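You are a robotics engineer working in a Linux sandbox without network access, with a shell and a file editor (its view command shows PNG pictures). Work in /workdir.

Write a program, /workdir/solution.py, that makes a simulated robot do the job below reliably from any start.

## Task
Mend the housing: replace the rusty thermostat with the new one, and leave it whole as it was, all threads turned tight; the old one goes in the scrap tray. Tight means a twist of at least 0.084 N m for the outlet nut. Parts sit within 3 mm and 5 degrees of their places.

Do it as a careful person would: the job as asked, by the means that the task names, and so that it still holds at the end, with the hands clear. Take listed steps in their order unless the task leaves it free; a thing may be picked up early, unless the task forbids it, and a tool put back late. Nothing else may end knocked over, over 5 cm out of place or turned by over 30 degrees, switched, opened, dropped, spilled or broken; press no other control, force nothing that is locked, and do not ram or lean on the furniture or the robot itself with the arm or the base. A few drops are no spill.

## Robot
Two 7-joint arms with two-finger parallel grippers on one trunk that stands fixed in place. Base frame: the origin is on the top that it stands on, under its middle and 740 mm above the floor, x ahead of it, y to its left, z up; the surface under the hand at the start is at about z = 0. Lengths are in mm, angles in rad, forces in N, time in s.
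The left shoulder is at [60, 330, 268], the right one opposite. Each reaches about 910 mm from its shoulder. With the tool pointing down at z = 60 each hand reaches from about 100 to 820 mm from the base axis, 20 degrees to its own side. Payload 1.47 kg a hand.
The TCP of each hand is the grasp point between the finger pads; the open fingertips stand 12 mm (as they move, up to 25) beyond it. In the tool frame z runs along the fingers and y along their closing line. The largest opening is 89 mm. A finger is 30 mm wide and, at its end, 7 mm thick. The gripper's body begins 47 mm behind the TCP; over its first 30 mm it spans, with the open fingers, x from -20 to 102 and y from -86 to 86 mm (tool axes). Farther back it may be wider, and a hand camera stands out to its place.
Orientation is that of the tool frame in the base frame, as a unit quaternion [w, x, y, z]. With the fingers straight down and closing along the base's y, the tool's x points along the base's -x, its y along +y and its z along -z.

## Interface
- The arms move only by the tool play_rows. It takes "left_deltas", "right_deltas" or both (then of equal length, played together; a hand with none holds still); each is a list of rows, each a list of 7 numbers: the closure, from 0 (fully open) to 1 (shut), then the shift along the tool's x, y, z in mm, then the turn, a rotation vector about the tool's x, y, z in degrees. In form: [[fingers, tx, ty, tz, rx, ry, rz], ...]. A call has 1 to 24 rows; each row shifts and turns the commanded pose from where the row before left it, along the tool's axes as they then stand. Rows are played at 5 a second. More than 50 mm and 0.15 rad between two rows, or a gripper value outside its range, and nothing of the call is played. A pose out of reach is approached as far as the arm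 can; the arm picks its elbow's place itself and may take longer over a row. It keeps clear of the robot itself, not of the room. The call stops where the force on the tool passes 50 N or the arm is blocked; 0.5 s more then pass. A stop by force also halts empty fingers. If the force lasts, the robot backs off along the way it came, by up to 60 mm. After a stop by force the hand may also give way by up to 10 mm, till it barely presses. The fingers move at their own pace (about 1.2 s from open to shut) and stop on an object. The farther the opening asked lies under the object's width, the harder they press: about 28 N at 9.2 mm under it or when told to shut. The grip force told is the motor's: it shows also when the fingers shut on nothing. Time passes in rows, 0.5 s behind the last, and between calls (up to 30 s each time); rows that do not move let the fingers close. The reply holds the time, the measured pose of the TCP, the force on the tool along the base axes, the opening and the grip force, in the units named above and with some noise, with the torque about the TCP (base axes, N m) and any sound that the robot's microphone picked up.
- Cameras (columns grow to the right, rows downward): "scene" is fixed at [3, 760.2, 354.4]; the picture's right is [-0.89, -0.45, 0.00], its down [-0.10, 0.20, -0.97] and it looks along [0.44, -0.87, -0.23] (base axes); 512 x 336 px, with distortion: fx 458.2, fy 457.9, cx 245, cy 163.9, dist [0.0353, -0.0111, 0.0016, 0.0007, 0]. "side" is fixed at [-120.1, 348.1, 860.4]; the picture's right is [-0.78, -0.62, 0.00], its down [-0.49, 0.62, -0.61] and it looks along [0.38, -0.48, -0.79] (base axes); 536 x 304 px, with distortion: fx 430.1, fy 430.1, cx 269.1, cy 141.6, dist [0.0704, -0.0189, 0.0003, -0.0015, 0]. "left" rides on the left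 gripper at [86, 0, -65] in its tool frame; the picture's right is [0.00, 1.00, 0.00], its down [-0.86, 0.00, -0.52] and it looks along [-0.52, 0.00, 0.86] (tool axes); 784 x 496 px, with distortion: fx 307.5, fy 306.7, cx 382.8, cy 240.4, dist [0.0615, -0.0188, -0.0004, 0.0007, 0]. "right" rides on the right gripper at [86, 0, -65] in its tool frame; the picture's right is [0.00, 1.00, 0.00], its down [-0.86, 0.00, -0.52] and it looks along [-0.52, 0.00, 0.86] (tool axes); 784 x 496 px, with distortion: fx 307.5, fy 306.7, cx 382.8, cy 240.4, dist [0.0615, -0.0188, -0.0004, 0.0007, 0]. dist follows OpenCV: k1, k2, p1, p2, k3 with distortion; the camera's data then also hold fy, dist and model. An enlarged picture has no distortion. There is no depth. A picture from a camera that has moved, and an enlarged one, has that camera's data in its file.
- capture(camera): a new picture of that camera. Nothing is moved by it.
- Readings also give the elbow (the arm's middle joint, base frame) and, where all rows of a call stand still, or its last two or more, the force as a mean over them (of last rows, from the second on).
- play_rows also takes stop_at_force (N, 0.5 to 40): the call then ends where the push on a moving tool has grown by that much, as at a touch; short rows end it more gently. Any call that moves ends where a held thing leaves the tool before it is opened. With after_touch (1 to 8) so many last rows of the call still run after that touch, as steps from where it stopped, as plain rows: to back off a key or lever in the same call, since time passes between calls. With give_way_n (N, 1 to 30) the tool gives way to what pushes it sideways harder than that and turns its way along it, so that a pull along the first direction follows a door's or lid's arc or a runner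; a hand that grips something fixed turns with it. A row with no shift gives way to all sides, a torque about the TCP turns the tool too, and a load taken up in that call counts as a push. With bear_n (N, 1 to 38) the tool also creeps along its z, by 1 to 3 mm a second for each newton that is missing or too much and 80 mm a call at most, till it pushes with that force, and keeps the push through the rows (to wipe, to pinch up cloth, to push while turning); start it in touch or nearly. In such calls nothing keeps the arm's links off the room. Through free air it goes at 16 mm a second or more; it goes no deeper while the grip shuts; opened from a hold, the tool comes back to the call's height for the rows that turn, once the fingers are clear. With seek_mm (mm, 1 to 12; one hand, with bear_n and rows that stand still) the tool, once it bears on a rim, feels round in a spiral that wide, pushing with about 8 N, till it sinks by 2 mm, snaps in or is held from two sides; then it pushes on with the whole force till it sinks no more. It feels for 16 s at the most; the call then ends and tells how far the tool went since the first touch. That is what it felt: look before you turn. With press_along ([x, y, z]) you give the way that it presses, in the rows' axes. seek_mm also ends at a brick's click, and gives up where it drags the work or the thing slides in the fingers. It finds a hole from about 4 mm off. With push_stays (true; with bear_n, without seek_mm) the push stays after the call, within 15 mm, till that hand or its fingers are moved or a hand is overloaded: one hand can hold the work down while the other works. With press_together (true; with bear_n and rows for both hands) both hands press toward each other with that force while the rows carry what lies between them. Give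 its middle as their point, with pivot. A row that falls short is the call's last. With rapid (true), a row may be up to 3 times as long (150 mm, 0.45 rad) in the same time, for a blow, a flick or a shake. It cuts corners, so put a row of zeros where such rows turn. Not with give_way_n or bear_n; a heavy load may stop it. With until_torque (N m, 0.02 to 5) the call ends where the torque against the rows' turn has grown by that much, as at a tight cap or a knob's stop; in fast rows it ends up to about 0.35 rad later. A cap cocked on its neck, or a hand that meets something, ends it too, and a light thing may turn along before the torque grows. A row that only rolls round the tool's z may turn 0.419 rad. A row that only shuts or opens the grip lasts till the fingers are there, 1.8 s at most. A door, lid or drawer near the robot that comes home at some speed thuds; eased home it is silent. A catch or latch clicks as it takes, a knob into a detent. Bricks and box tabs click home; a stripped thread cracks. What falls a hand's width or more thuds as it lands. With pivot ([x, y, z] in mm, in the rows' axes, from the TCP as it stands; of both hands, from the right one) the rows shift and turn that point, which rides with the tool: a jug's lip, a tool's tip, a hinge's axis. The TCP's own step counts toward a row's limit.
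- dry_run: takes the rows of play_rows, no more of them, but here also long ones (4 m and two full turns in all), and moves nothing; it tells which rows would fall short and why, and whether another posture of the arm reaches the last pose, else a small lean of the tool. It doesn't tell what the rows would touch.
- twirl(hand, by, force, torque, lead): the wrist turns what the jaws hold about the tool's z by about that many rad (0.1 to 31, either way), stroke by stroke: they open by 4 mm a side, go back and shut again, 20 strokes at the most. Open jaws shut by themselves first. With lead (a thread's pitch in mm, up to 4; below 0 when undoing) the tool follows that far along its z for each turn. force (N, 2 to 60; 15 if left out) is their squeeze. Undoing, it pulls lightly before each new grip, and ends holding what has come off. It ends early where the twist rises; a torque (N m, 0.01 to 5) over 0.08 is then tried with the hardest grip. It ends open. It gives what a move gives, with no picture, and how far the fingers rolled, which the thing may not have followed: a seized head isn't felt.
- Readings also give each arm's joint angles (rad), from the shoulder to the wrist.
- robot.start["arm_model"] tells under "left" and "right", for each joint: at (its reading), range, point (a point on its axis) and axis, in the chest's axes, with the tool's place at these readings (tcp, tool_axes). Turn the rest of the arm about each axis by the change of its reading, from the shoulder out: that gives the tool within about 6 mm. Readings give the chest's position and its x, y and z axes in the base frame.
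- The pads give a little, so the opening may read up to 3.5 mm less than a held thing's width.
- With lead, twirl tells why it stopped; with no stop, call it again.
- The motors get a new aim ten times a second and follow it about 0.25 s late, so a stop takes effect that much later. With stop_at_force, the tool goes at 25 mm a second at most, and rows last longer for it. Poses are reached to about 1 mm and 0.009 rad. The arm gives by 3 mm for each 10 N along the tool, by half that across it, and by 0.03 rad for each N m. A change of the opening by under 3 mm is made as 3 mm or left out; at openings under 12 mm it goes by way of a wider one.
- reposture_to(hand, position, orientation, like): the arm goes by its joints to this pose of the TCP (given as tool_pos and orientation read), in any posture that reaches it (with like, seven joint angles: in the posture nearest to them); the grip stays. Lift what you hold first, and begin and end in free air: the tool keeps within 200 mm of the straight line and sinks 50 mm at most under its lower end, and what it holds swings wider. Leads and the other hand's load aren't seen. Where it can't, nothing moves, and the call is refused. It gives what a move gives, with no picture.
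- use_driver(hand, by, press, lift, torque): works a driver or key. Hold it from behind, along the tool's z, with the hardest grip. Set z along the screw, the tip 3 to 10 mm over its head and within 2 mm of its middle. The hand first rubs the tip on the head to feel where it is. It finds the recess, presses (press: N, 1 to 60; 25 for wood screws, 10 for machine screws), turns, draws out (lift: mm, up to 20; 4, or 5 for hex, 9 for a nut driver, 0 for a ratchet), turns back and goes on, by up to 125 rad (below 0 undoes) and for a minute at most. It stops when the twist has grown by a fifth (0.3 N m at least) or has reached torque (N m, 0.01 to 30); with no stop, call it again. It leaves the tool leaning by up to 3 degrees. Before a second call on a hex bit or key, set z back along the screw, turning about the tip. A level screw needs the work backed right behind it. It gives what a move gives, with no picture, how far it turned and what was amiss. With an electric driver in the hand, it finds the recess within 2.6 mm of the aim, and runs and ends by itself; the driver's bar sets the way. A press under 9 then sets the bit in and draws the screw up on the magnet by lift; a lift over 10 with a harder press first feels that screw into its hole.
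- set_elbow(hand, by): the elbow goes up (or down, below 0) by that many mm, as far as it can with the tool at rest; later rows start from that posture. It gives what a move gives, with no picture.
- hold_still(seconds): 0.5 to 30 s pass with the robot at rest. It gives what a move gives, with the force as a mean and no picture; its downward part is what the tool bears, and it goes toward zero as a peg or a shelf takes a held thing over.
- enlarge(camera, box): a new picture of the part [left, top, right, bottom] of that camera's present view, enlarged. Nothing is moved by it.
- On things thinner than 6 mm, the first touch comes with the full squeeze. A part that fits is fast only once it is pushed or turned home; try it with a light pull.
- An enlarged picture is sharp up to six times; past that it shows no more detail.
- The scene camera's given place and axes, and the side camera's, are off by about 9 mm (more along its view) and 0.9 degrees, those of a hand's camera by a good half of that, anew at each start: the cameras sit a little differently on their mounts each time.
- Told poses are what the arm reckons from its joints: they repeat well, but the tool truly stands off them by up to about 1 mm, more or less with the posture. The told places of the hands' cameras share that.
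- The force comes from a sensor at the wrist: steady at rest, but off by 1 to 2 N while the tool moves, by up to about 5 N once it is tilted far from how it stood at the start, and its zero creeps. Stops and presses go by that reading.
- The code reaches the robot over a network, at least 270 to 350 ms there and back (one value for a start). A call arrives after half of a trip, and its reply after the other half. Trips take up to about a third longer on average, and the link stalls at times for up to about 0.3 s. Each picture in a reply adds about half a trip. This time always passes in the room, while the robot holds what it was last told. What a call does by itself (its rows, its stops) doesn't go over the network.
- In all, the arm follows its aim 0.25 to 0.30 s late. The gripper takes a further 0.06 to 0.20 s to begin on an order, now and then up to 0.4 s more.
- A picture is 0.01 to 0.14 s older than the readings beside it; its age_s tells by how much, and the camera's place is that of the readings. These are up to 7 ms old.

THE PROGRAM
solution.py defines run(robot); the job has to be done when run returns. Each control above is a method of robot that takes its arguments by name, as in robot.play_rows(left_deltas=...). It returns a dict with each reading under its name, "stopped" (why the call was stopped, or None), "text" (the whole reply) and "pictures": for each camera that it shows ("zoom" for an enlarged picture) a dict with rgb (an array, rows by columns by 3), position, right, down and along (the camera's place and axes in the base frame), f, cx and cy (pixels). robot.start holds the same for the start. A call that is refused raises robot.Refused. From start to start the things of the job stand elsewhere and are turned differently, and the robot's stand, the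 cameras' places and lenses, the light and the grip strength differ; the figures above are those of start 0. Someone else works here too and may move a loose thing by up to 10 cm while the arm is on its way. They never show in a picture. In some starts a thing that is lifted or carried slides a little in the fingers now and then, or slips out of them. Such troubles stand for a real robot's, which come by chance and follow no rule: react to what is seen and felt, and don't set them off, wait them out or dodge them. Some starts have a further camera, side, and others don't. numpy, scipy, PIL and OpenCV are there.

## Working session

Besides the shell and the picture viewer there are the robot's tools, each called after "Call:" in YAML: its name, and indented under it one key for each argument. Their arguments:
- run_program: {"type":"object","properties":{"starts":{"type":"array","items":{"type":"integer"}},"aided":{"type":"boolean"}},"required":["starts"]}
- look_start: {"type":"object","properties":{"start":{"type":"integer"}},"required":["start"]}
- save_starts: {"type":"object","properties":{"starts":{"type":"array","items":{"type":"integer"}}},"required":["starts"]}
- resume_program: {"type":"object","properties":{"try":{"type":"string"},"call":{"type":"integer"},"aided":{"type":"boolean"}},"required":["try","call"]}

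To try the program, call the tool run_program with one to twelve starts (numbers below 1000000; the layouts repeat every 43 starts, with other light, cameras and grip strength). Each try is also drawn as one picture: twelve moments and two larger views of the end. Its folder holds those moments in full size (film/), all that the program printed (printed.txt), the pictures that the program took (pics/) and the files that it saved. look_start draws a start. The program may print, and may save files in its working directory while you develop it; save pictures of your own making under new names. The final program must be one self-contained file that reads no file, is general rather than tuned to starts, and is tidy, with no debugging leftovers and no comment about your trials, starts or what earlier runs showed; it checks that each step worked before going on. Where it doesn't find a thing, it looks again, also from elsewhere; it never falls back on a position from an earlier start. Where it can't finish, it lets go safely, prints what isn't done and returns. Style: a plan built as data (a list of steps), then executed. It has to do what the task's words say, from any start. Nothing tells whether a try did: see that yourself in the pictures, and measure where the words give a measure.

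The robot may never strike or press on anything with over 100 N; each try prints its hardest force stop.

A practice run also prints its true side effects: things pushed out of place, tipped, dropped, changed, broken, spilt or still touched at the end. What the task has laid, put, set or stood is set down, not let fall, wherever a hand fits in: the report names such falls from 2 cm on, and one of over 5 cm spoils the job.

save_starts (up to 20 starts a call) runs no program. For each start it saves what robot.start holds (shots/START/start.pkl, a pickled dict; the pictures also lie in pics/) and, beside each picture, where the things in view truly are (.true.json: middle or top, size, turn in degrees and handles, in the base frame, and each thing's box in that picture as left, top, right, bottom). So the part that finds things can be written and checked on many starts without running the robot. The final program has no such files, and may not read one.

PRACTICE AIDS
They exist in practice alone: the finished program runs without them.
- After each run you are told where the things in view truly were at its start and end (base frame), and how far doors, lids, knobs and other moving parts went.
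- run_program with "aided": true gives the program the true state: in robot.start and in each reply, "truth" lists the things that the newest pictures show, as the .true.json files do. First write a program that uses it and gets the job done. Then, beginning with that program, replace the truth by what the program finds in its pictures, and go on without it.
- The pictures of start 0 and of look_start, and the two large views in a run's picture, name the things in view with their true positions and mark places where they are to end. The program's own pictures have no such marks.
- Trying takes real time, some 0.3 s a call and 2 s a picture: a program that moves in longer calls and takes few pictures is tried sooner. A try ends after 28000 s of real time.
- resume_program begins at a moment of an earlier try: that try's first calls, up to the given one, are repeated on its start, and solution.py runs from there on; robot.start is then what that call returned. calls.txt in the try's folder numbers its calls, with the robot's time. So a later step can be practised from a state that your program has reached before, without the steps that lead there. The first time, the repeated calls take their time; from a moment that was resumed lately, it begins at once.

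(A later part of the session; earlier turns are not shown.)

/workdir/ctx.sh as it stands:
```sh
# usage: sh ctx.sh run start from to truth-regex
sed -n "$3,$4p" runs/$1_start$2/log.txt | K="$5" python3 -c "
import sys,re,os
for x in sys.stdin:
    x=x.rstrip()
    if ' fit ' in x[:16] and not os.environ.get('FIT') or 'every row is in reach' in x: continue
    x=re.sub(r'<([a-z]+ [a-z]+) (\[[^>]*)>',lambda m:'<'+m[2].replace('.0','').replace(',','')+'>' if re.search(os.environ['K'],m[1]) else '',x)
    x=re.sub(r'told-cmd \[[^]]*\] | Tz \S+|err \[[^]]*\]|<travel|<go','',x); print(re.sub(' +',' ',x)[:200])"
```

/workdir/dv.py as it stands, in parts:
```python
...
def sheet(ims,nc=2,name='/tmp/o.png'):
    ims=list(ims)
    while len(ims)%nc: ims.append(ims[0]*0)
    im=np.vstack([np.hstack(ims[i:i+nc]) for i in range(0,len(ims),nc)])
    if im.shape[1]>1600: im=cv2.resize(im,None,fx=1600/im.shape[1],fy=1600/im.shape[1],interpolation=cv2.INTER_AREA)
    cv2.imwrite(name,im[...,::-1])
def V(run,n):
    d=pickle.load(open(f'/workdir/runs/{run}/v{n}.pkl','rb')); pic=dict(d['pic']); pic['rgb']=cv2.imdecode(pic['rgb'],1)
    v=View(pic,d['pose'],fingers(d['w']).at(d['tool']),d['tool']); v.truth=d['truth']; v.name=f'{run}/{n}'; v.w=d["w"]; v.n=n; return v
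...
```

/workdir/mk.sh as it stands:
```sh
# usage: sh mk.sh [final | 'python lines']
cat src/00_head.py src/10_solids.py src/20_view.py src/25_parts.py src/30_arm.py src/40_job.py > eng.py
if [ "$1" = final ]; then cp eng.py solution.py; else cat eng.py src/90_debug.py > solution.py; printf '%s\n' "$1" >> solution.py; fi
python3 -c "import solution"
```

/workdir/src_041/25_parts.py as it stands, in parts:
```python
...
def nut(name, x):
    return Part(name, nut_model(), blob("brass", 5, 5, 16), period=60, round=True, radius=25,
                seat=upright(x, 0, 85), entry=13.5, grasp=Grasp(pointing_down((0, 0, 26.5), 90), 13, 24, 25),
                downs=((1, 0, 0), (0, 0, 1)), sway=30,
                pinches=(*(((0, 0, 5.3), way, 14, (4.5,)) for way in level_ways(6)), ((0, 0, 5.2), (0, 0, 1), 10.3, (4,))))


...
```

```bash
cd /workdir && sh ctx.sh 041 142 644 756 'outlet|housing' | cut -c1-200; sh ctx.sh 041 142 809 830 'outlet' | cut -c1-200
```

```text
 831.4 #313 l feel<lift<put_on [341.8 -83.6 76.0 y121.4 t0.0] F [0.0, 0.0, -1.4] w 32.0 q3,7 19 4
 837.8 #314 l move<insert<put_on [245.6 42.0 183.0 y8.8 t0.1] F [-0.2, 0.1, 0.2] w 0.0 q3,7 12 -118
 838.8 #315 l move<insert<put_on [245.6 42.0 183.0 y8.8 t0.1] F [0.0, -0.1, 0.3] w 0.0 q3,7 12 -118
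TESTDROP outlet [238.2 40.8 122.1 y-80.9 t0.0]
setback (put the outlet back): the outlet has slipped out of the fingers
 840.7 #316 l grip<free_hand<recover [245.6 42.0 183.0 y8.8 t0.1] F [-0.1, 0.0, 0.1] w 12.0 q3,7 12 -118
 842.2 #317 l move<locate<recover [231.1 50.9 205.0 y8.8 t0.0] F [0.0, 0.1, 0.2] w 12.0 q3,7 12 -118
 #318 look <[218 50 64] -89 0> <[383 -16 26] -115 141> <[364 110 5] 149 0> <[370 31 5] 13 0> <[226 51 49] -89 0>
 845.5 #319 l move<search<stand_up [238.1 40.8 205.0 y9.0 t0.1] F [-0.3, 0.3, 0.3] w 60.4 q3,7 12 -117
 #320 look <[218 50 64] -89 0> <[383 -16 26] -115 141> <[364 110 5] 149 0> <[370 31 5] 13 0> <[226 51 49] -89 0>
 857.8 #321 l move<search<stand_up [238.2 40.8 300.0 y121.6 t0.0] F [0.3, -0.2, 0.1] w 60.4 q3,7 27 -14
 859.2 #322 set_elbow {'hand': 'left', 'by': 150} -> {'tool_pos': [237.1, 40.7, 300.4], 'elbow': [-33.9, 369.0, 548.1], 'wrist_torque': [-0.01, 0.03, 0.01], 'gripper_width': 60.4} left hand out of rea
 #323 look <[218 50 64] -89 0> <[383 -16 26] -115 141> <[364 110 5] 149 0> <[370 31 5] 13 0> <[226 51 49] -89 0>
 878.0 #324 l move<close_views<search [400.8 -67.4 249.0 y-0.0 t0.0] F [-0.1, 0.0, 0.4] w 60.4 q3,7 13 -129
 #325 look <[218 50 64] -89 0> <[383 -16 26] -115 141> <[364 110 5] 149 0> <[370 31 5] 13 0> <[226 51 49] -89 0>
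 882.2 #326 l feel<close_views<search<stand_up<grasp [400.9 2.6 249.1 y-0.0 t0.0] F [0.0, -0.2, 0.6] w 60.4 q3,7 11 -136
 #327 look <[218 50 64] -89 0> <[383 -16 26] -115 141> <[364 110 5] 149 0> <[370 31 5] 13 0> <[226 51 49] -89 0>
 dry 19 left hand would fall short: row 18, 19 (row 18: the arm is stretched; short by 10.0 mm and 0.0 rad; no clear posture reaches the last pose from here;
 917.8 #332 l move<turn_over<stand_up [405.7 45.4 160.0 y-7.0 t128.9] F [-0.3, -0.2, 0.2] w 33.5 q3,7 10 139
 920.5 #333 l feel<turn_over<stand_up [405.7 45.5 112.2 y-7.0 t128.9] F [-0.2, 0.3, 0.6] w 33.5 q3,7 11 129
 #334 look <[218 50 64] -89 0> <[383 -16 26] -115 141> <[364 110 5] 149 0> <[370 31 5] 13 0> <[226 51 49] -89 0>
 922.3 #335 l feel<close_on<turn_over<stand_up<grasp [405.4 40.4 106.8 y-7.5 t128.5] F [-0.4, 0.2, 0.3] w 33.5 q3,7 11 129
 925.2 #336 l feel<close_on<turn_over<stand_up<grasp [401.5 11.7 83.7 y-7.5 t128.5] F [-0.2, 0.0, 0.4] w 33.5 q3,7 14 125
 927.0 #337 l grip<close_on<turn_over<stand_up<grasp [401.5 11.7 83.7 y-7.5 t128.5] F [-0.3, 0.4, 0.4] w 20.0 q3,7 14 125
 929.3 #338 l feel<lift<turn_over<stand_up [401.6 11.8 108.7 y-7.5 t128.5] F [-0.3, 0.0, -1.6] w 20.0 q3,7 14 130
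 938.1 #340 l move<set_down<turn_over [215.6 -91.6 160.0 y120.1 t120.0] F [-0.1, -0.2, -1.6] w 20.0 q3,7 21 -47
 941.0 #341 l feel<set_down<turn_over [215.6 -91.6 113.9 y120.1 t120.0] F [-0.1, -0.2, -1.6] w 20.0 q3,7 18 -52
 #342 look <[218 50 64] -89 0> <[169 -141 107] -129 30> <[364 110 5] 149 0> <[370 31 5] 13 0> <[226 51 49] -89 0>
 942.9 #343 l move<set_down<turn_over<stand_up<grasp [215.5 -90.8 111.5 y120.8 t119.9] F [-0.2, -0.2, -1.7] w 20.0 q3,7 18 -52
 945.4 #344 l feel<set_down<turn_over<stand_up<grasp [215.5 -90.7 83.4 y120.8 t119.9] F [-0.1, -0.2, -1.6] w 20.0 q3,7 18 -54
 948.4 #345 l feel<set_down<turn_over<stand_up<grasp [215.5 -90.7 69.6 y120.8 t119.9] F [0.1, 0.0, -1.5] w 20.0 q3,7 18 -56 stopped in row 10 (left hand): the force on the tool changed by as much as w
 950.0 #346 l grip<back_off<let_go<set_down<turn_over [215.5 -90.7 69.6 y120.8 t119.9] F [0.3, 0.0, -0.6] w 33.5 q3,7 18 -56
 951.4 #347 l move<back_off<let_go<set_down<turn_over [249.0 -70.8 92.0 y120.8 t119.9] F [0.0, -0.4, 0.3] w 32.8 q3,7 16 -54
 954.7 #348 l move<search<stand_up [175.0 -120.0 205.0 y120.7 t0.0] F [-0.4, -0.2, 0.4] w 60.0 q3,7 35 17
 #349 look <[218 50 64] -89 0> <[202 -141 38] -135 53> <[364 110 5] 149 0> <[370 31 5] 13 0> <[226 51 49] -89 0>
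 964.9 #350 l move<close_views<search [231.7 -105.7 211.6 y100.0 t0.0] F [-0.5, 0.0, 0.4] w 60.0 q3,7 31 -11
 #351 look <[218 50 64] -89 0> <[202 -141 38] -135 53> <[364 110 5] 149 0> <[370 31 5] 13 0> <[226 51 49] -89 0>
 969.1 #352 l feel<close_views<search<stand_up<grasp [162.7 -117.9 211.6 y100.0 t0.1] F [-0.3, 0.0, 0.4] w 60.0 q3,7 35 -3
 #353 look <[218 50 64] -89 0> <[202 -141 38] -135 53> <[364 110 5] 149 0> <[370 31 5] 13 0> <[226 51 49] -89 0>
 988.2 #356 l move<turn_over<stand_up [214.0 -166.7 140.0 y135.0 t20.4] F [-0.3, 0.0, 0.7] w 46.0 q3,7 28 39
 991.0 #357 l feel<turn_over<stand_up [213.9 -166.7 90.0 y135.0 t20.4] F [-0.2, 0.2, 0.8] w 45.6 q3,7 27 40
 #358 look <[218 50 64] -89 0> <[202 -141 38] -135 53> <[364 110 5] 149 0> <[370 31 5] 13 0> <[226 51 49] -89 0>
 992.9 #359 l feel<close_on<turn_over<stand_up<grasp [214.7 -166.1 83.2 y134.9 t19.4] F [-0.2, 0.1, 0.7] w 46.0 q3,7 27 41
 995.8 #360 l feel<close_on<turn_over<stand_up<grasp [219.7 -161.1 46.9 y134.9 t19.4] F [-0.5, 0.2, 0.5] w 46.0 q3,7 25 41
 997.3 #361 l grip<close_on<turn_over<stand_up<grasp [219.7 -161.1 46.9 y134.9 t19.4] F [-0.2, 0.2, 0.7] w 33.5 q3,7 25 41
 999.6 #362 l feel<lift<turn_over<stand_up [219.6 -161.1 71.9 y134.9 t19.4] F [-0.2, 0.1, -0.7] w 33.5 q3,7 26 41
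1004.5 #363 l move<set_down<turn_over [358.9 -79.0 157.0 y-139.9 t144.0] F [-0.3, 0.1, -1.2] w 33.5 q3,7 9 128
1007.4 #364 l feel<set_down<turn_over [358.9 -79.0 107.0 y-139.9 t144.0] F [-0.1, 0.0, -0.6] w 33.5 q3,7 8 132
 #365 look <[218 50 64] -89 0> <[370 -69 63] -50 48> <[364 110 5] 149 0> <[370 31 5] 13 0> <[226 51 49] -89 0>
1009.3 #366 l move<set_down<turn_over<stand_up<grasp [358.9 -79.0 104.0 y-139.9 t144.0] F [-0.8, 1.6, 3.7] w 33.5 q3,7 8 132
1010.5 #367 l feel<set_down<turn_over<stand_up<grasp [358.9 -79.0 104.0 y-139.9 t144.0] F [-0.4, 0.3, -1.5] w 33.5 q3,7 8 132 stopped in row 2 (left hand): the force on the tool changed by as much as 
setback (put the outlet back): something is in the way of the outlet
1014.6 #368 l feel<free_hand<recover [358.9 -79.0 164.0 y-139.9 t144.0] F [-0.4, 0.2, -1.4] w 33.5 q3,7 9 127
1025.7 #371 l move<set_down<put_away [156.1 -136.0 157.0 y40.2 t144.0] F [-0.2, 0.1, -1.6] w 33.5 q3,7 12 -109
1028.5 #372 l feel<set_down<put_away [156.1 -136.0 107.0 y40.2 t144.0] F [-0.2, 0.1, -1.6] w 33.5 q3,7 13 -116
 #373 look <[218 50 64] -89 0> <[144 -146 66] 130 48> <[364 110 5] 149 0> <[370 31 5] 13 0> <[226 51 49] -89 0>
1030.4 #374 l move<set_down<put_away<free_hand<recover [156.1 -136.0 104.0 y40.1 t144.0] F [-2.1, 1.4, 6.3] w 33.5 q3,7 13 -117
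1031.8 #375 l feel<set_down<put_away<free_hand<recover [154.7 -136.1 107.4 y39.7 t144.1] F [-0.1, 0.2, -1.6] w 33.5 q3,7 13 -117 stopped in row 3 (left hand): the force on the tool changed by as much 
setback (put the outlet back): something is in the way of the outlet
1035.9 #376 l feel<free_hand<recover [154.7 -136.1 167.4 y39.7 t144.1] F [-0.2, 0.1, -1.6] w 33.5 q3,7 13 -109
1046.1 #379 l move<set_down<put_away [379.2 195.6 157.0 y99.7 t144.0] F [-0.1, 0.4, -1.5] w 33.5 q3,7 -22 -102
=== STEP 15 take the hand away after call 415 t 1128.1 cpu 204
1132.2 #416 l feel<free_hand<withdraw [345.3 507.1 163.7 y-4.9 t144.0] F [-0.2, 0.4, -1.5] w 33.5 q3,7 11 160
 dry 9 left hand would fall short: row 8, 9 (row 8: the arm would meet the other arm; short by 19.0 mm and 0.157 rad; another posture of the arm reaches the
 dry 8 left hand would fall short: row 7, 8 (row 7: the arm would meet the other arm; short by 12.0 mm and 0.087 rad; another posture of the arm reaches the
 dry 9 left hand would fall short: row 8, 9 (row 8: the arm would meet the other arm; short by 37.0 mm and 0.332 rad; no clear posture reaches the last pose
 dry 8 left hand would fall short: row 7 (row 7: the arm would meet the other arm; short by 14.0 mm and 0.105 rad; another posture of the arm reaches the las
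 dry 8 left hand would fall short: row 7 (row 7: the arm would meet the other arm; short by 9.0 mm and 0.07 rad; another posture of the arm reaches the last
 dry 4 left hand would fall short: row 3, 4 (row 3: the arm would meet the robot's body; short by 114.0 mm and 0.279 rad; no clear posture reaches the last p
 dry 6 left hand would fall short: row 5, 6 (row 5: the arm would meet the robot's body; short by 146.0 mm and 0.716 rad; another posture of the arm reaches
 dry 9 left hand would fall short: row 8, 9 (row 8: the arm would meet the other arm; short by 59.0 mm and 0.524 rad; no clear posture reaches the last pose
 dry 5 left hand would fall short: row 4, 5 (row 4: the arm would meet the other arm; short by 52.0 mm and 0.157 rad; another posture of the arm reaches the
 dry 7 left hand would fall short: row 6, 7 (row 6: the arm would meet the robot's body; short by 111.0 mm and 0.593 rad; no clear posture reaches the last p
 dry 6 left hand would fall short: row 5, 6 (row 5: the arm would meet the robot's body; short by 146.0 mm and 0.733 rad; another posture of the arm reaches
 dry 6 left hand would fall short: row 5, 6 (row 5: the arm would meet the robot's body; short by 148.0 mm and 0.646 rad; another posture of the arm reaches
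 dry 5 left hand would fall short: row 4 (row 4: the arm would meet the robot's body; short by 129.0 mm and 0.524 rad; another posture of the arm reaches the
 dry 5 left hand would fall short: row 4, 5 (row 4: the arm would meet the other arm; short by 44.0 mm and 0.14 rad; another posture of the arm reaches the l
 dry 5 left hand would fall short: row 4 (row 4: the arm would meet the other arm; short by 12.0 mm and 0.052 rad; another posture of the arm reaches the las
 dry 9 left hand would fall short: row 8, 9 (row 8: the arm would meet the other arm; short by 79.0 mm and 0.75 rad; no clear posture reaches the last pose f
 dry 10 left hand would fall short: row 8, 9, 10 (row 8: the arm would meet the other arm; short by 9.0 mm and 0.087 rad; no clear posture reaches the last po
 dry 10 left hand would fall short: row 9, 10 (row 9: the arm would meet the other arm; short by 94.0 mm and 0.942 rad; no clear posture reaches the last pose
setback (take the hand away): the left arm fell short of its goal
 dry 3 left hand would fall short: row 2, 3 (row 2: the arm would meet the other arm; short by 139.0 mm and 0.035 rad; another posture of the arm reaches the
```

```bash
cd /workdir && FIT=1 sh ctx.sh 041 142 700 748 'outlet' | cut -c1-160 | grep -v "l move\|l feel"; sh ctx.sh 041 178 176 262 'nut' | cut -c1-160 | grep -v "^ *#.*look"
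```

```text
 fit outlet [175.7 -120.9 72.6 y-134.3 t29.3] sup 0.67 moved [ 0.18 -0.82 5.12]
 fit outlet [175.3 -120.0 62.0 y-135.6 t30.5] sup 0.25 moved [-0.24 0.04 0.53]
 950.0 #346 l grip<back_off<let_go<set_down<turn_over [215.5 -90.7 69.6 y120.8 t119.9] F [0.3, 0.0, -0.6] w 33.5 q3,7 18 -56
 #349 look <[218 50 64] -89 0> <[202 -141 38] -135 53> <[364 110 5] 149 0> <[370 31 5] 13 0> 
 fit outlet [176.2 -112.8 28.6 y-121.1 t53.7] sup 0.95 moved [ 0.02 0.04 -0.17]
 fit outlet [176.2 -112.8 28.7 y-121.1 t53.7] sup 0.95 moved [-0. 0.04 -0.2 ]
 fit outlet [176.2 -112.8 28.6 y-121.2 t53.7] sup 0.96 moved [ 0.01 -0. 0.08]
 fit outlet [176.2 -112.8 28.6 y-121.2 t53.7] sup 0.96 moved [ 0.05 -0.14 0.52]
 fit outlet [176.2 -112.8 28.7 y-121.1 t53.7] sup 0.95 moved [ 0.45 -0.84 0.09]
 #351 look <[218 50 64] -89 0> <[202 -141 38] -135 53> <[364 110 5] 149 0> <[370 31 5] 13 0> 
 #353 look <[218 50 64] -89 0> <[202 -141 38] -135 53> <[364 110 5] 149 0> <[370 31 5] 13 0> 
 fit outlet [176.7 -112.8 28.9 y-120.7 t54.0] sup 0.92 moved [ 0. 0. -0.02]
 fit outlet [176.7 -112.8 28.9 y-120.7 t54.0] sup 0.92 moved [-0. -0.01 0.03]
 fit outlet [176.7 -112.8 28.9 y-120.7 t54.0] sup 0.92 moved [ 0.02 -0.02 0.1 ]
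 fit outlet [176.7 -112.8 28.9 y-120.7 t54.0] sup 0.92 moved [ 0.03 -0.02 0.09]
 fit outlet [176.7 -112.8 28.9 y-120.7 t54.0] sup 0.92 moved [-0. -0.1 0.38]
 fit outlet [176.7 -112.8 28.9 y-120.7 t54.0] sup 0.92 moved [-0.01 0.01 -0. ]
 #358 look <[218 50 64] -89 0> <[202 -141 38] -135 53> <[364 110 5] 149 0> <[370 31 5] 13 0> 
 fit outlet [176.9 -113.2 28.7 y-121.2 t52.9] sup 0.74 moved [ 0.25 -0.43 -0.26]
 997.3 #361 l grip<close_on<turn_over<stand_up<grasp [219.7 -161.1 46.9 y134.9 t19.4] F [-0.2, 0.2, 0.7] w 33.5 q3,7 25 41
 #365 look <[218 50 64] -89 0> <[370 -69 63] -50 48> <[364 110 5] 149 0> <[370 31 5] 13 0> 
 fit outlet [339.9 -94.7 47.7 y-52.1 t0.7] sup 0.25 moved [-0.03 0.05 2.61]
 fit outlet [340.3 -94.5 35.9 y-49.6 t2.5] sup 0.19 moved [ 0.33 0.19 -3.21]
 fit outlet [339.8 -94.9 38.1 y-49.3 t3.5] sup 0.19 moved [-0.1 -0.14 4.94]
setback (put the outlet back): something is in the way of the outlet
 #373 look <[218 50 64] -89 0> <[144 -146 66] 130 48> <[364 110 5] 149 0> <[370 31 5] 13 0> 
 fit outlet [174.6 -119.8 43.5 y130.3 t2.9] sup 0.18 moved [-0.19 -0.23 -4.26]
 235.5 #73 l feel<lift<unscrew [230.0 -0.0 136.7 y-119.3 t0.0] F [-0.1, -0.1, -0.3] w 12.8 q3,7 8 122
 240.3 #75 l move<set_down<put_away [291.8 13.8 174.4 y151.3 t0.0] F [-0.7, -0.1, -0.6] w 0.0 q3,7 -5 26 heard: thud
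 241.3 #76 l move<set_down<put_away [291.8 13.8 174.4 y151.3 t0.0] F [-0.6, -0.1, -0.5] w 0.0 q3,7 -5 26
TESTDROP second nut [291.8 13.8 148.0 y61.3 t0.0]
setback (take off the second nut): the second nut has slipped out of the fingers
 242.7 #77 l grip<free_hand<recover [291.8 13.8 174.4 y151.3 t0.0] F [-0.6, 0.0, -0.5] w 12.0 q3,7 -5 26
 244.4 #78 l move<locate<recover [230.0 48.9 205.0 y151.3 t0.0] F [-0.5, -0.3, -0.3] w 12.0 q3,7 -4 32
 247.9 #80 l move<search<stand_up [291.9 13.7 205.0 y151.5 t0.0] F [-0.5, 0.1, -0.3] w 60.0 q3,7 -7 27
 254.3 #82 l move<close_views<search [316.9 56.6 179.8 y120.0 t0.0] F [-0.7, 0.0, -0.4] w 60.0 q3,7 -14 -10
 258.5 #84 l feel<close_views<search<stand_up<lay_asi [256.3 21.7 179.8 y120.0 t0.0] F [-0.2, 0.4, -0.6] w 60.0 q3,7 -10 -0
 273.8 #88 l move<turn_over<stand_up [306.3 9.0 123.3 y166.0 t143.6] F [-0.2, -1.0, -0.1] w 28.0 q3,7 -18 21
 276.7 #89 l feel<turn_over<stand_up [306.3 9.0 73.3 y166.0 t143.6] F [-1.2, 0.6, -0.2] w 28.0 q3,7 -17 18
 278.4 #91 l feel<close_on<turn_over<stand_up<lay_asi [307.4 9.6 65.0 y165.0 t143.3] F [-0.8, 0.2, 0.1] w 28.0 q3,7 -16 17
 281.2 #92 l feel<close_on<turn_over<stand_up<lay_asi [307.9 11.4 27.9 y165.0 t143.3] F [-1.4, 1.7, 2.9] w 28.0 q3,7 -15 15
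 282.9 #93 l grip<close_on<turn_over<stand_up<lay_asi [307.9 11.4 27.9 y165.0 t143.3] F [-1.3, 0.0, 2.6] w 12.8 q3,7 -15 15
 285.1 #94 l feel<lift<turn_over<stand_up [308.0 11.4 52.9 y165.0 t143.3] F [-1.2, 0.5, -0.4] w 12.8 q3,7 -16 16
 289.9 #95 l move<set_down<turn_over [364.9 56.8 123.0 y90.1 t144.1] F [-1.0, 0.7, -0.5] w 12.8 q3,7 -9 -29
 292.8 #96 l feel<set_down<turn_over [364.9 56.8 73.0 y90.1 t144.1] F [-0.8, 0.7, -0.4] w 12.8 q3,7 -11 -28
 294.4 #98 l move<set_down<turn_over<stand_up<lay_asi [365.0 56.8 70.0 y90.1 t144.1] F [-0.9, 0.7, -0.6] w 12.8 q3,7 -11 -28
 296.9 #99 l feel<set_down<turn_over<stand_up<lay_asi [365.0 56.8 42.0 y90.1 t144.1] F [-0.7, 0.9, -0.5] w 12.8 q3,7 -10 -27
 299.6 #100 l feel<set_down<turn_over<stand_up<lay_asi [365.0 56.8 29.1 y90.1 t144.1] F [-1.3, 0.6, 0.4] w 12.8 q3,7 -10 -27 stopped in row 10 (left hand): the 
 301.1 #101 l grip<back_off<let_go<set_down<turn_over [365.0 56.8 29.1 y90.1 t144.1] F [-0.9, 0.8, -0.4] w 28.5 q3,7 -10 -27
 302.5 #102 l move<back_off<let_go<set_down<turn_over [365.1 56.8 74.2 y90.1 t144.1] F [-0.8, 0.5, -0.3] w 28.5 q3,7 -10 -28
 305.1 #103 l move<search<stand_up [365.0 60.0 205.0 y90.1 t0.1] F [-0.4, 0.3, -0.8] w 60.5 q3,7 -14 -46
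 313.8 #105 l move<close_views<search [335.4 95.9 130.0 y-180.0 t0.1] F [-0.6, 0.5, -0.8] w 60.5 q3,7 -4 42
 316.7 #106 l feel<close_views<search [335.5 96.0 80.0 y-180.0 t0.1] F [-0.3, 0.5, -0.6] w 60.5 q3,7 -4 41
 320.8 #108 l feel<close_views<search<stand_up<lay_asi [335.5 25.9 80.0 y-180.0 t0.1] F [-0.1, 0.3, -0.8] w 60.5 q3,7 1 47
 dry 11 left hand would fall short: row 11 (row 11: the arm would meet the robot's body; short by 11.0 mm and 0.0 rad; another posture of the arm reaches the
 335.7 #113 l move<turn_over<stand_up [363.8 76.8 119.5 y-41.0 t11.3] F [-0.6, 0.3, -0.4] w 28.5 q3,7 2 164
 338.5 #114 l feel<turn_over<stand_up [363.8 76.9 69.6 y-41.0 t11.3] F [-0.4, 0.7, -0.5] w 28.5 q3,7 3 161
 340.2 #116 l feel<close_on<turn_over<stand_up<lay_asi [362.9 75.9 61.7 y-40.6 t11.2] F [-0.5, 0.5, -0.7] w 28.5 q3,7 3 161
 343.3 #117 l feel<close_on<turn_over<stand_up<lay_asi [358.8 71.1 28.7 y-40.6 t11.2] F [-0.7, 0.7, 0.1] w 28.0 q3,7 4 160 stopped in row 10 (left hand): the fo
 344.3 #118 l move<close_on<turn_over<stand_up<lay_asi [358.7 71.1 27.6 y-40.6 t11.2] F [-1.3, 0.9, 2.0] w 28.0 q3,7 4 160
 346.0 #119 l grip<close_on<turn_over<stand_up<lay_asi [358.7 71.1 27.6 y-40.6 t11.2] F [-0.4, 0.4, -0.5] w 13.2 q3,7 4 159
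```

```bash
cd /workdir && sh ctx.sh 041 178 263 440 'second nut|XXX' | cut -c1-175 | grep -v "^ *#.*look" | grep -v "dry " | head -70; grep -n "look" runs/041_start178/log.txt | sed -n 14,34p | python3 -c "
import sys,re
for l in sys.stdin: print(l.split('look')[0], re.findall(r'<[a-z ]*nut[^>]*>', l))"
```

```text
 348.2 #120 l feel<lift<turn_over<stand_up [358.7 71.1 52.6 y-40.6 t11.2] F [-0.9, 0.3, -0.7] w 13.2 q3,7 4 161
 357.6 #122 l move<set_down<turn_over [286.4 258.4 123.4 y104.9 t117.1] F [0.9, 0.3, -1.1] w 13.2 q3,7 -98 -90
 360.5 #123 l feel<set_down<turn_over [286.4 258.4 73.4 y104.9 t117.1] F [0.7, 0.4, -0.9] w 13.2 q3,7 -113 -97
 362.1 #125 l move<set_down<turn_over<stand_up<lay_asi [286.6 257.9 72.0 y104.0 t117.5] F [0.9, 0.3, -1.0] w 13.2 q3,7 -113 -96
 364.3 #126 l feel<set_down<turn_over<stand_up<lay_asi [286.6 257.9 44.0 y104.0 t117.5] F [0.6, 0.3, -0.7] w 13.2 q3,7 -121 -99
 365.6 #127 l feel<set_down<turn_over<stand_up<lay_asi [286.6 257.9 44.3 y104.0 t117.5] F [0.8, 0.8, -1.3] w 13.2 q3,7 -121 -99 stopped in row 2 (left hand): the force on the 
setback (take off the second nut): something is in the way of the second nut
 369.6 #128 l feel<free_hand<recover [286.6 257.9 104.4 y104.0 t117.5] F [0.6, 0.5, -1.4] w 13.2 q3,7 -103 -93
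setback (take off the second nut): the left arm fell short of its goal
 385.4 #135 l move<set_down<put_away [359.1 23.6 127.4 y-99.9 t125.0] F [-1.1, 1.2, -0.7] w 13.2 q3,7 83 -170
 388.2 #136 l feel<set_down<put_away [359.2 23.6 77.4 y-99.9 t125.0] F [-0.7, 1.1, -0.5] w 13.2 q3,7 79 -168
 389.8 #138 l move<set_down<put_away<free_hand<recover [359.2 23.6 74.4 y-99.9 t125.0] F [-0.8, 1.3, -0.6] w 13.2 q3,7 79 -168
 392.3 #139 l feel<set_down<put_away<free_hand<recover [359.2 23.6 46.4 y-99.9 t125.0] F [-1.2, 1.3, -0.4] w 13.2 q3,7 76 -167
 395.4 #140 l feel<set_down<put_away<free_hand<recover [359.1 23.6 30.3 y-99.9 t125.0] F [-1.0, 1.1, 0.2] w 13.2 q3,7 75 -167 stopped in row 12 (left hand): the force on the t
 396.9 #141 l grip<back_off<let_go<set_down<put_away [359.1 23.6 30.3 y-99.9 t125.0] F [-1.1, 0.9, -0.7] w 28.0 q3,7 75 -167
 398.3 #142 l move<back_off<let_go<set_down<put_away [349.8 25.2 74.3 y-99.9 t125.0] F [-1.2, 1.2, -0.6] w 28.0 q3,7 78 -167
 408.8 #144 l feel<free_hand<recover [349.8 25.3 205.0 y-99.9 t0.1] F [-0.6, 0.3, -0.8] w 28.0 q3,7 108 153
 412.6 #145 reposture_to {'hand': 'left', 'position': [349.8215749900275, 25.26672231376915, 300.0], 'orientation': [3.941027255687382e-17, 0.7653463956454533, 0.6436185941009
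 414.7 #146 l move<locate<recover [230.2 49.3 205.0 y-108.8 t0.1] F [-0.6, 0.7, -0.6] w 28.0 q3,7 7 126
 418.4 #148 l move<search<stand_up [365.0 30.0 205.0 y-108.9 t0.1] F [-0.7, 0.7, -1.1] w 60.0 q3,7 1 115
 426.5 #150 l move<close_views<search [338.0 74.0 131.4 y-180.0 t0.1] F [-0.6, 0.5, -0.8] w 60.0 q3,7 -7 44
 429.4 #151 l feel<close_views<search [338.1 74.0 81.4 y-180.0 t0.1] F [-0.6, 0.5, -0.5] w 60.0 q3,7 -6 43
 433.6 #153 l feel<close_views<search<stand_up<lay_asi [338.0 3.9 81.4 y-180.0 t0.0] F [-0.3, 0.6, -1.1] w 60.0 q3,7 -3 49
 450.3 #157 l move<turn_over<stand_up [362.7 22.4 117.9 y35.3 t12.1] F [-0.6, 0.6, -1.1] w 28.0 q3,7 -9 -96
 453.1 #158 l feel<turn_over<stand_up [362.7 22.4 67.9 y35.3 t12.1] F [-0.8, 0.7, -0.6] w 28.0 q3,7 -8 -96
 454.8 #160 l feel<close_on<turn_over<stand_up<lay_asi [362.8 23.9 60.3 y34.8 t12.0] F [-0.5, 0.5, -0.8] w 28.0 q3,7 -8 -97
 457.9 #161 l feel<close_on<turn_over<stand_up<lay_asi [359.0 29.5 27.7 y34.8 t12.0] F [-0.8, 1.1, -0.7] w 28.0 q3,7 -7 -96 stopped in row 10 (left hand): the force on the too
 459.0 #162 l move<close_on<turn_over<stand_up<lay_asi [359.0 29.5 26.7 y34.8 t12.0] F [-1.2, 1.5, 1.7] w 28.0 q3,7 -7 -96
 460.6 #163 l grip<close_on<turn_over<stand_up<lay_asi [359.0 29.5 26.7 y34.8 t12.0] F [-0.9, 0.1, 1.1] w 13.5 q3,7 -7 -96
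 462.9 #164 l feel<lift<turn_over<stand_up [359.1 29.5 51.7 y34.8 t12.0] F [-0.9, 0.9, -0.9] w 13.2 q3,7 -7 -96
 470.7 #166 l move<set_down<turn_over [370.3 -200.1 126.2 y-179.9 t128.9] F [-0.1, 0.8, -1.0] w 13.2 q3,7 -12 120
 473.5 #167 l feel<set_down<turn_over [370.3 -200.1 76.3 y-179.9 t128.9] F [0.0, 1.0, -1.5] w 13.2 q3,7 -13 125
 475.1 #169 l move<set_down<turn_over<stand_up<lay_asi [370.7 -200.0 74.1 y-179.9 t128.6] F [-0.3, 0.9, -1.2] w 13.2 q3,7 -13 125
 477.6 #170 l feel<set_down<turn_over<stand_up<lay_asi [370.8 -200.0 46.1 y-179.9 t128.6] F [-0.4, 0.7, -1.3] w 13.2 q3,7 -13 129
 480.2 #171 l feel<set_down<turn_over<stand_up<lay_asi [370.8 -200.0 32.3 y-179.9 t128.6] F [-0.5, 0.6, -0.5] w 13.2 q3,7 -13 130 stopped in row 9 (left hand): the force on th
 481.6 #172 l grip<back_off<let_go<set_down<turn_over [370.8 -200.0 32.3 y-179.9 t128.6] F [-0.6, 0.8, -1.1] w 28.5 q3,7 -13 130
 483.0 #173 l move<back_off<let_go<set_down<turn_over [370.8 -200.0 77.3 y-179.9 t128.6] F [-0.5, 0.8, -1.0] w 28.5 q3,7 -12 125
 486.1 #174 l move<search<stand_up [377.2 -200.0 205.0 y-179.9 t0.0] F [-0.7, 0.3, -0.7] w 60.5 q3,7 4 60
 493.4 #176 l move<close_views<search [373.7 -156.5 133.4 y160.0 t0.1] F [-0.7, 0.6, -0.4] w 60.5 q3,7 7 40
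 496.2 #177 l feel<close_views<search [373.7 -156.5 83.4 y160.0 t0.1] F [-1.0, 0.3, -0.5] w 60.5 q3,7 7 40
 500.4 #179 l feel<close_views<search<stand_up<lay_asi [349.7 -222.2 83.4 y160.0 t0.0] F [-0.8, 0.4, -0.7] w 60.5 q3,7 7 45
 512.3 #181 l move<search<stand_up [377.1 -200.0 300.0 y120.8 t0.0] F [-0.5, 0.4, -0.5] w 60.5 q3,7 14 4
 527.0 #183 l move<close_views<search [282.7 -311.0 135.6 y40.0 t0.0] F [-0.9, 0.6, -0.8] w 60.5 q3,7 26 -60
 529.8 #184 l feel<close_views<search [282.8 -311.0 85.6 y40.0 t0.0] F [-0.7, 0.3, -0.6] w 60.5 q3,7 25 -59
 532.5 #186 l feel<close_views<search<stand_up<lay_asi [252.1 -298.8 85.6 y40.0 t0.0] F [-0.7, 0.4, -0.9] w 60.5 q3,7 24 -57
 536.9 #188 l move<search<stand_up [230.5 49.4 340.0 y11.2 t0.0] F [-1.0, 0.8, -0.8] w 60.5 q3,7 17 -120
 538.0 #189 set_elbow {'hand': 'left', 'by': 150} -> {'tool_pos': [230.5, 50.3, 340.8], 'elbow': [-36.9, 380.0, 545.1], 'wrist_torque': [-0.08, -0.12, 0.0], 'gripper_width': 6
 561.5 #191 l move<close_views<search [653.7 231.0 179.8 y40.0 t0.0] F [-0.7, 0.4, -0.6] w 60.5 q3,7 -4 -132
 565.7 #193 l feel<close_views<search<stand_up<lay_asi [608.7 284.7 179.9 y40.0 t0.0] F [0.4, 0.1, -0.1] w 60.5 q3,7 -5 -136
 570.5 #195 l move<search<stand_up [230.4 49.3 340.0 y121.2 t0.0] F [-0.7, 0.6, -0.7] w 60.5 q3,7 25 -14
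 571.8 #196 set_elbow {'hand': 'left', 'by': 150} -> {'tool_pos': [230.3, 50.1, 339.7], 'elbow': [-41.0, 379.1, 544.0], 'wrist_torque': [-0.08, -0.11, 0.0], 'gripper_width': 6
 588.4 #198 l move<close_views<search [472.3 245.7 236.5 y-79.3 t2.3] F [-2.1, 0.8, 2.9] w 75.5 q3,7 20 109 stops so far: 1, the hardest at 50 N stopped in row 24 (left hand):
setback (take off the second nut): the left arm was stopped: stopped in row 24 (left hand): the force on the tool passed its limit at 50 N (the readings are from after the sto
setback (take off the second nut): the left arm fell short of its goal
 600.5 #200 l grip<free_hand<recover [475.5 246.5 247.2 y-78.9 t3.8] F [-4.0, 1.7, 16.7] w 82.5 q3,7 20 109 stops so far: 1, the hardest at 50 N
setback (take off the second nut): the left arm fell short of its goal
 605.2 #202 l grip<free_hand<recover [222.4 51.1 202.2 y-109.5 t1.7] F [-0.7, 0.2, -0.4] w 88.8 q3,7 41 106 stops so far: 1, the hardest at 50 N
 606.6 #203 l move<locate<recover [230.4 49.3 205.0 y-109.5 t0.0] F [-0.8, 0.3, -0.8] w 88.8 q3,7 42 106 stops so far: 1, the hardest at 50 N
 608.3 #204 set_elbow {'hand': 'left', 'by': 150} -> {'tool_pos': [232.6, 50.4, 206.1], 'elbow': [1.0, 391.8, 553.1], 'wrist_torque': [-0.07, -0.09, 0.0], 'gripper_width': 88.
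197:       #81  ['<outlet nut [240.0, 200.0, 5.0] 118.0 0>', '<outlet nut [304.0, 14.0, 5.0] 138.0 180>']
204:       #83  ['<outlet nut [240.0, 200.0, 5.0] 118.0 0>', '<outlet nut [304.0, 14.0, 5.0] 138.0 180>']
206:       #85  ['<outlet nut [240.0, 200.0, 5.0] 118.0 0>', '<outlet nut [304.0, 14.0, 5.0] 138.0 180>']
217:       #90  ['<outlet nut [240.0, 200.0, 5.0] 118.0 0>', '<outlet nut [304.0, 14.0, 5.0] 138.0 180>']
225:       #97  ['<outlet nut [240.0, 200.0, 5.0] 118.0 0>', '<outlet nut [365.0, 62.0, 49.0] 60.0 179>']
235:       #104  ['<outlet nut [240.0, 200.0, 5.0] 118.0 0>', '<outlet nut [365.0, 61.0, 5.0] 61.0 180>']
243:       #107  ['<outlet nut [240.0, 200.0, 5.0] 118.0 0>', '<outlet nut [365.0, 61.0, 5.0] 61.0 180>']
245:       #109  ['<outlet nut [240.0, 200.0, 5.0] 118.0 0>', '<outlet nut [365.0, 61.0, 5.0] 61.0 180>']
257:       #115  ['<outlet nut [240.0, 200.0, 5.0] 118.0 0>', '<outlet nut [365.0, 61.0, 5.0] 61.0 180>']
266:       #124  ['<outlet nut [240.0, 200.0, 5.0] 118.0 0>', '<outlet nut [290.0, 246.0, 53.0] -165.0 120>']
282:       #137  ['<outlet nut [240.0, 200.0, 5.0] 118.0 0>', '<outlet nut [366.0, 32.0, 58.0] -10.0 128>']
294:       #147  ['<outlet nut [240.0, 200.0, 5.0] 118.0 0>', '<outlet nut [367.0, 41.0, 5.0] 2.0 180>']
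307:       #149  ['<outlet nut [240.0, 200.0, 5.0] 118.0 0>', '<outlet nut [367.0, 41.0, 5.0] 2.0 180>']
315:       #152  ['<outlet nut [240.0, 200.0, 5.0] 118.0 0>', '<outlet nut [367.0, 41.0, 5.0] 2.0 180>']
317:       #154  ['<outlet nut [240.0, 200.0, 5.0] 118.0 0>', '<outlet nut [367.0, 41.0, 5.0] 2.0 180>']
328:       #159  ['<outlet nut [240.0, 200.0, 5.0] 118.0 0>', '<outlet nut [367.0, 41.0, 5.0] 2.0 180>']
337:       #168  ['<outlet nut [240.0, 200.0, 5.0] 118.0 0>', '<outlet nut [383.0, -199.0, 53.0] 138.0 126>']
347:       #175  ['<outlet nut [240.0, 200.0, 5.0] 118.0 0>', '<outlet nut [390.0, -198.0, 5.0] 156.0 180>']
355:       #178  ['<outlet nut [240.0, 200.0, 5.0] 118.0 0>', '<outlet nut [390.0, -198.0, 5.0] 156.0 180>']
357:       #180  ['<outlet nut [240.0, 200.0, 5.0] 118.0 0>', '<outlet nut [390.0, -198.0, 5.0] 156.0 180>']
365:       #182  ['<outlet nut [240.0, 200.0, 5.0] 118.0 0>', '<outlet nut [390.0, -198.0, 5.0] 156.0 180>']
```

```bash
cd /workdir && FIT=1 sh ctx.sh 041 178 345 424 'XXX' | cut -c1-110 | grep -v "l feel\|set_elbow"; cat t35.py; cat t37.py
```

```text
 483.0 #173 l move<back_off<let_go<set_down<turn_over [370.8 -200.0 77.3 y-179.9 t128.6] F [-0.5, 0.8, -1.0] w
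 486.1 #174 l move<search<stand_up [377.2 -200.0 205.0 y-179.9 t0.0] F [-0.7, 0.3, -0.7] w 60.5 q3,7 4 60
 #175 look 
 fit second nut [391.5 -198.5 14.5 y57.8 t25.1] sup 0.76 moved [ 0.09 -0.07 -0.03]
 fit second nut [392.4 -198.6 16.8 y-7.3 t25.0] sup 0.72 moved [ 0.04 0.05 -0.01]
 fit second nut [391.5 -198.6 14.5 y30.0 t19.8] sup 0.77 moved [ 0.01 -0.02 -0.01]
 fit second nut [391.6 -198.5 14.7 y100.0 t20.6] sup 0.75 moved [-0.02 -0.04 0. ]
 fit second nut [391.2 -198.5 13.8 y95.9 t19.2] sup 0.79 moved [ 0.03 -0.07 -0.01]
 493.4 #176 l move<close_views<search [373.7 -156.5 133.4 y160.0 t0.1] F [-0.7, 0.6, -0.4] w 60.5 q3,7 7 40
 #178 look 
 #180 look 
 fit second nut [389.7 -197.6 7.2 y-71.7 t23.2] sup 0.49 moved [-0.05 -0.21 -0.08]
 fit second nut [391.0 -196.2 6.8 y45.6 t25.1] sup 0.42 moved [ 0.07 0.05 -0.04]
 fit second nut [390.0 -197.5 7.2 y48.2 t22.5] sup 0.45 moved [-0.01 -0.2 -0.09]
 fit second nut [388.8 -197.2 4.8 y-162.3 t23.7] sup 0.45 moved [0.02 0.04 0. ]
 fit second nut [388.9 -196.9 4.1 y-8.6 t20.8] sup 0.43 moved [-0.01 0.09 0.03]
 fit second nut [391.4 -198.4 13.6 y86.7 t16.8] sup 0.50 moved [ 0.01 0.08 -0. ]
 512.3 #181 l move<search<stand_up [377.1 -200.0 300.0 y120.8 t0.0] F [-0.5, 0.4, -0.5] w 60.5 q3,7 14 4
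 #182 look 
 fit second nut [173.2 -257.4 10.4 y-17.3 t125.2] sup 0.64 moved [ 0.07 -0.01 -0.05]
 fit second nut [172.9 -258.3 9.5 y-57.3 t122.8] sup 0.41 moved [-0.06 -0.02 0.04]
 fit second nut [171.4 -258.7 5.9 y-22.7 t54.8] sup 0.57 moved [ 0.03 -0.01 -0.02]
 fit second nut [173.1 -261.0 10.3 y7.6 t125.5] sup 0.61 moved [-0.04 -0.04 0.02]
 fit second nut [172.9 -267.0 10.2 y58.1 t126.2] sup 0.53 moved [ 0.07 -0.02 -0.05]
 fit second nut [251.6 -339.8 10.2 y-91.2 t80.2] sup 0.73 moved [ 0.02 0.08 -0.03]
 fit second nut [248.4 -340.1 9.2 y-111.0 t81.8] sup 0.44 moved [ 0.01 0.02 -0.01]
 fit second nut [249.2 -351.1 12.2 y-70.6 t105.5] sup 0.43 moved [ 0.05 -0.04 -0.02]
 fit second nut [261.3 -351.7 7.8 y-137.6 t104.0] sup 0.38 moved [-0.01 0.06 -0.01]
 fit second nut [251.6 -340.2 8.5 y-64.2 t80.5] sup 0.40 moved [-0.01 -0. 0. ]
 527.0 #183 l move<close_views<search [282.7 -311.0 135.6 y40.0 t0.0] F [-0.9, 0.6, -0.8] w 60.5 q3,7 26 -60
 #185 look 
 #187 look 
 fit second nut [251.4 -341.1 9.9 y-81.1 t105.4] sup 0.33 moved [ 0. -0.09 -0.01]
 536.9 #188 l move<search<stand_up [230.5 49.4 340.0 y11.2 t0.0] F [-1.0, 0.8, -0.8] w 60.5 q3,7 17 -120
 #190 look 
 fit second nut [610.3 234.2 7.5 y109.4 t86.1] sup 0.48 moved [ 0.04 -0.1 -0.01]
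 fit second nut [610.1 233.8 12.5 y113.5 t91.8] sup 0.50 moved [ 0. -0.01 0. ]
 fit second nut [603.5 231.9 6.4 y-131.8 t79.3] sup 0.40 moved [-0.02 0.03 -0. ]
 fit second nut [609.7 233.5 8.8 y-43.4 t93.2] sup 0.45 moved [0. 0.01 0.01]
 fit second nut [592.5 241.5 3.3 y176.5 t35.9] sup 0.34 moved [-0.01 -0.01 -0.02]
 fit second nut [186.3 -273.6 11.2 y17.8 t77.9] sup 0.42 moved [-0.04 0.02 -0.02]
 fit second nut [186.3 -274.6 11.1 y3.2 t78.0] sup 0.39 moved [-0.12 0.02 -0.03]
 fit second nut [186.3 -273.6 11.2 y-172.3 t78.7] sup 0.36 moved [-0.17 -0.03 0. ]
 fit second nut [197.6 -278.9 10.8 y-84.9 t119.3] sup 0.32 moved [ 0.01 0.02 -0.02]
 fit second nut [187.9 -275.7 6.4 y-175.2 t50.3] sup 0.18 moved [-0.14 -0.01 -0.01]
 fit second nut [186.0 -301.7 8.5 y165.1 t84.7] sup 0.44 moved [ 0.03 0.01 -0.01]
 fit second nut [186.9 -287.9 6.9 y-157.4 t83.1] sup 0.30 moved [-0.19 -0.01 -0.01]
 fit second nut [196.8 -298.2 11.0 y8.9 t108.8] sup 0.19 moved [-0.04 0.02 -0.02]
 fit second nut [197.6 -287.2 8.6 y6.7 t109.7] sup 0.24 moved [ 0.01 0.01 -0.01]
 fit second nut [197.7 -286.8 8.8 y-20.5 t105.0] sup 0.33 moved [ 0.03 0.01 -0. ]
 fit second nut [221.4 -6.3 94.5 y-139.1 t17.0] sup 0.29 moved [ 0.03 -0.03 0.01]
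 fit second nut [221.4 -6.4 94.5 y-129.1 t20.1] sup 0.33 moved [-0. 0.01 -0. ]
 fit second nut [222.4 -6.1 94.7 y5.1 t11.8] sup 0.29 moved [ 0.01 -0.03 0.01]
 fit second nut [222.3 -6.3 94.7 y-25.6 t7.4] sup 0.28 moved [ 0.02 -0.02 0.01]
 fit second nut [221.4 -5.6 94.4 y166.9 t22.7] sup 0.26 moved [ 0.01 -0.01 0. ]
 561.5 #191 l move<close_views<search [653.7 231.0 179.8 y40.0 t0.0] F [-0.7, 0.4, -0.6] w 60.5 q3,7 -4 -132
 #192 look 
 #194 look 
 fit second nut [610.0 233.8 12.5 y111.1 t91.1] sup 0.04 moved [-0.03 -0.01 -0. ]
 570.5 #195 l move<search<stand_up [230.4 49.3 340.0 y121.2 t0.0] F [-0.7, 0.6, -0.7] w 60.5 q3,7 25 -14
 #197 look 
 fit second nut [491.2 280.0 6.0 y1.6 t54.9] sup 0.63 moved [-0.02 -0.02 -0.02]
 fit second nut [491.2 274.8 7.4 y-9.3 t54.3] sup 0.59 moved [-0.13 -0.01 -0.08]
 fit second nut [491.0 278.4 6.5 y3.8 t54.4] sup 0.62 moved [0. 0.02 0.01]
 fit second nut [491.4 278.0 6.1 y123.8 t54.3] sup 0.63 moved [-0.08 0. -0.04]
 fit second nut [500.1 278.2 12.5 y-60.0 t122.6] sup 0.53 moved [ 0.03 -0.02 0. ]
 fit second nut [223.5 -6.9 94.8 y165.1 t6.2] sup 0.10 moved [-0.01 0. 0. ]
 fit second nut [224.5 -6.8 94.7 y18.8 t17.4] sup 0.07 moved [ 0. 0.01 -0. ]
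 fit second nut [223.6 -7.3 94.8 y-140.0 t15.2] sup 0.10 moved [-0.01 -0. 0. ]
 fit second nut [224.5 -7.1 94.6 y-2.6 t16.4] sup 0.05 moved [0. 0.01 0. ]
 fit second nut [223.4 -7.1 94.8 y-178.9 t6.2] sup 0.09 moved [-0. 0. 0.]
 588.4 #198 l move<close_views<search [472.3 245.7 236.5 y-79.3 t2.3] F [-2.1, 0.8, 2.9] w 75.5 q3,7 20 109 st
setback (take off the second nut): the left arm was stopped: stopped in row 24 (left hand): the force on the t
from t29 import *
class R:
    start=None; Refused=Exception
    def dry_run(**k): return {'text':'every row is in reach'}
ims=[]
for run,st,ns in eval(sys.argv[1]):
    part=STEP[st]; vs=[V(run,n) for n in ns]
    j=s._restore(R,f'runs/{run}/state{st}.pkl'); j.seated.discard(part); j.upset.add(part)
    T=[t for t in vs[0].truth if KEY[part.name] in t['name'] and 'centre' in t]; c=np.array(min(T,key=lambda t:length(t['centre'][:2]-vs[0].tool[:2,3]))['centre'],float)
    t0=time.time()
    with contextlib.redirect_stdout(io.StringIO()):
        pose,sc=j.sighting(part,vs,c,30+part.size/2); j.poses[part]=pose; t1=time.time(); m=j.best_move(part)
    print(run,part.name,f(pose),round(sc,2),'%.0f+%.0fs'%(t1-t0,time.time()-t1))
    if m:
        g,place=m; t=pose@g.tool
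        print('    w',g.width,'tool',f(t),'lean',round(lean_of(t)),'gap %.1f'%j.clearance(t,g.opening,(part,pose),*j.others(part)),'-> place',f(place),'lean',round(lean_of(place@g.tool)), 'local',f(g.tool))
        ims.append(draw(vs[0],[(part.model,pose),(s.solid(s.oblong(-12,-15,15,g.opening/2,g.opening/2+7),s.oblong(25,-15,15,g.opening/2,g.opening/2+7))+s.solid(s.oblong(-12,-15,15,-g.opening/2-7,-g.opening/2),s.oblong(25,-15,15,-g.opening/2-7,-g.opening/2)),t)]))
if ims: sheet(ims,3)
from t29 import *
import os
for d in sorted(glob.glob('runs/03[38]_start*')+glob.glob('runs/040_start*')):
    out=[]
    for st in (9,10,11,12,13):
        if not os.path.exists(f'{d}/state{st}.pkl'): continue
        j=s._restore(R,f'{d}/state{st}.pkl'); part=STEP[st]; t0=time.time()
        if part not in j.poses: continue
        t=j.easiest(part,j.poses[part],inverse(part.grasp.tool))
        out.append(round(j.clearance(t,part.grasp.opening,*j.others(part))))
    print(d[5:],out,'%.2f'%(time.time()-t0))
```

```bash
cd /workdir && sh mk.sh '' && python3 -c "
from dv import *
sheet([cv2.resize(V('041_start178',n).rgb,(784,496)) for n in (175,178,180,197)])"
```

```text
(no output)
```

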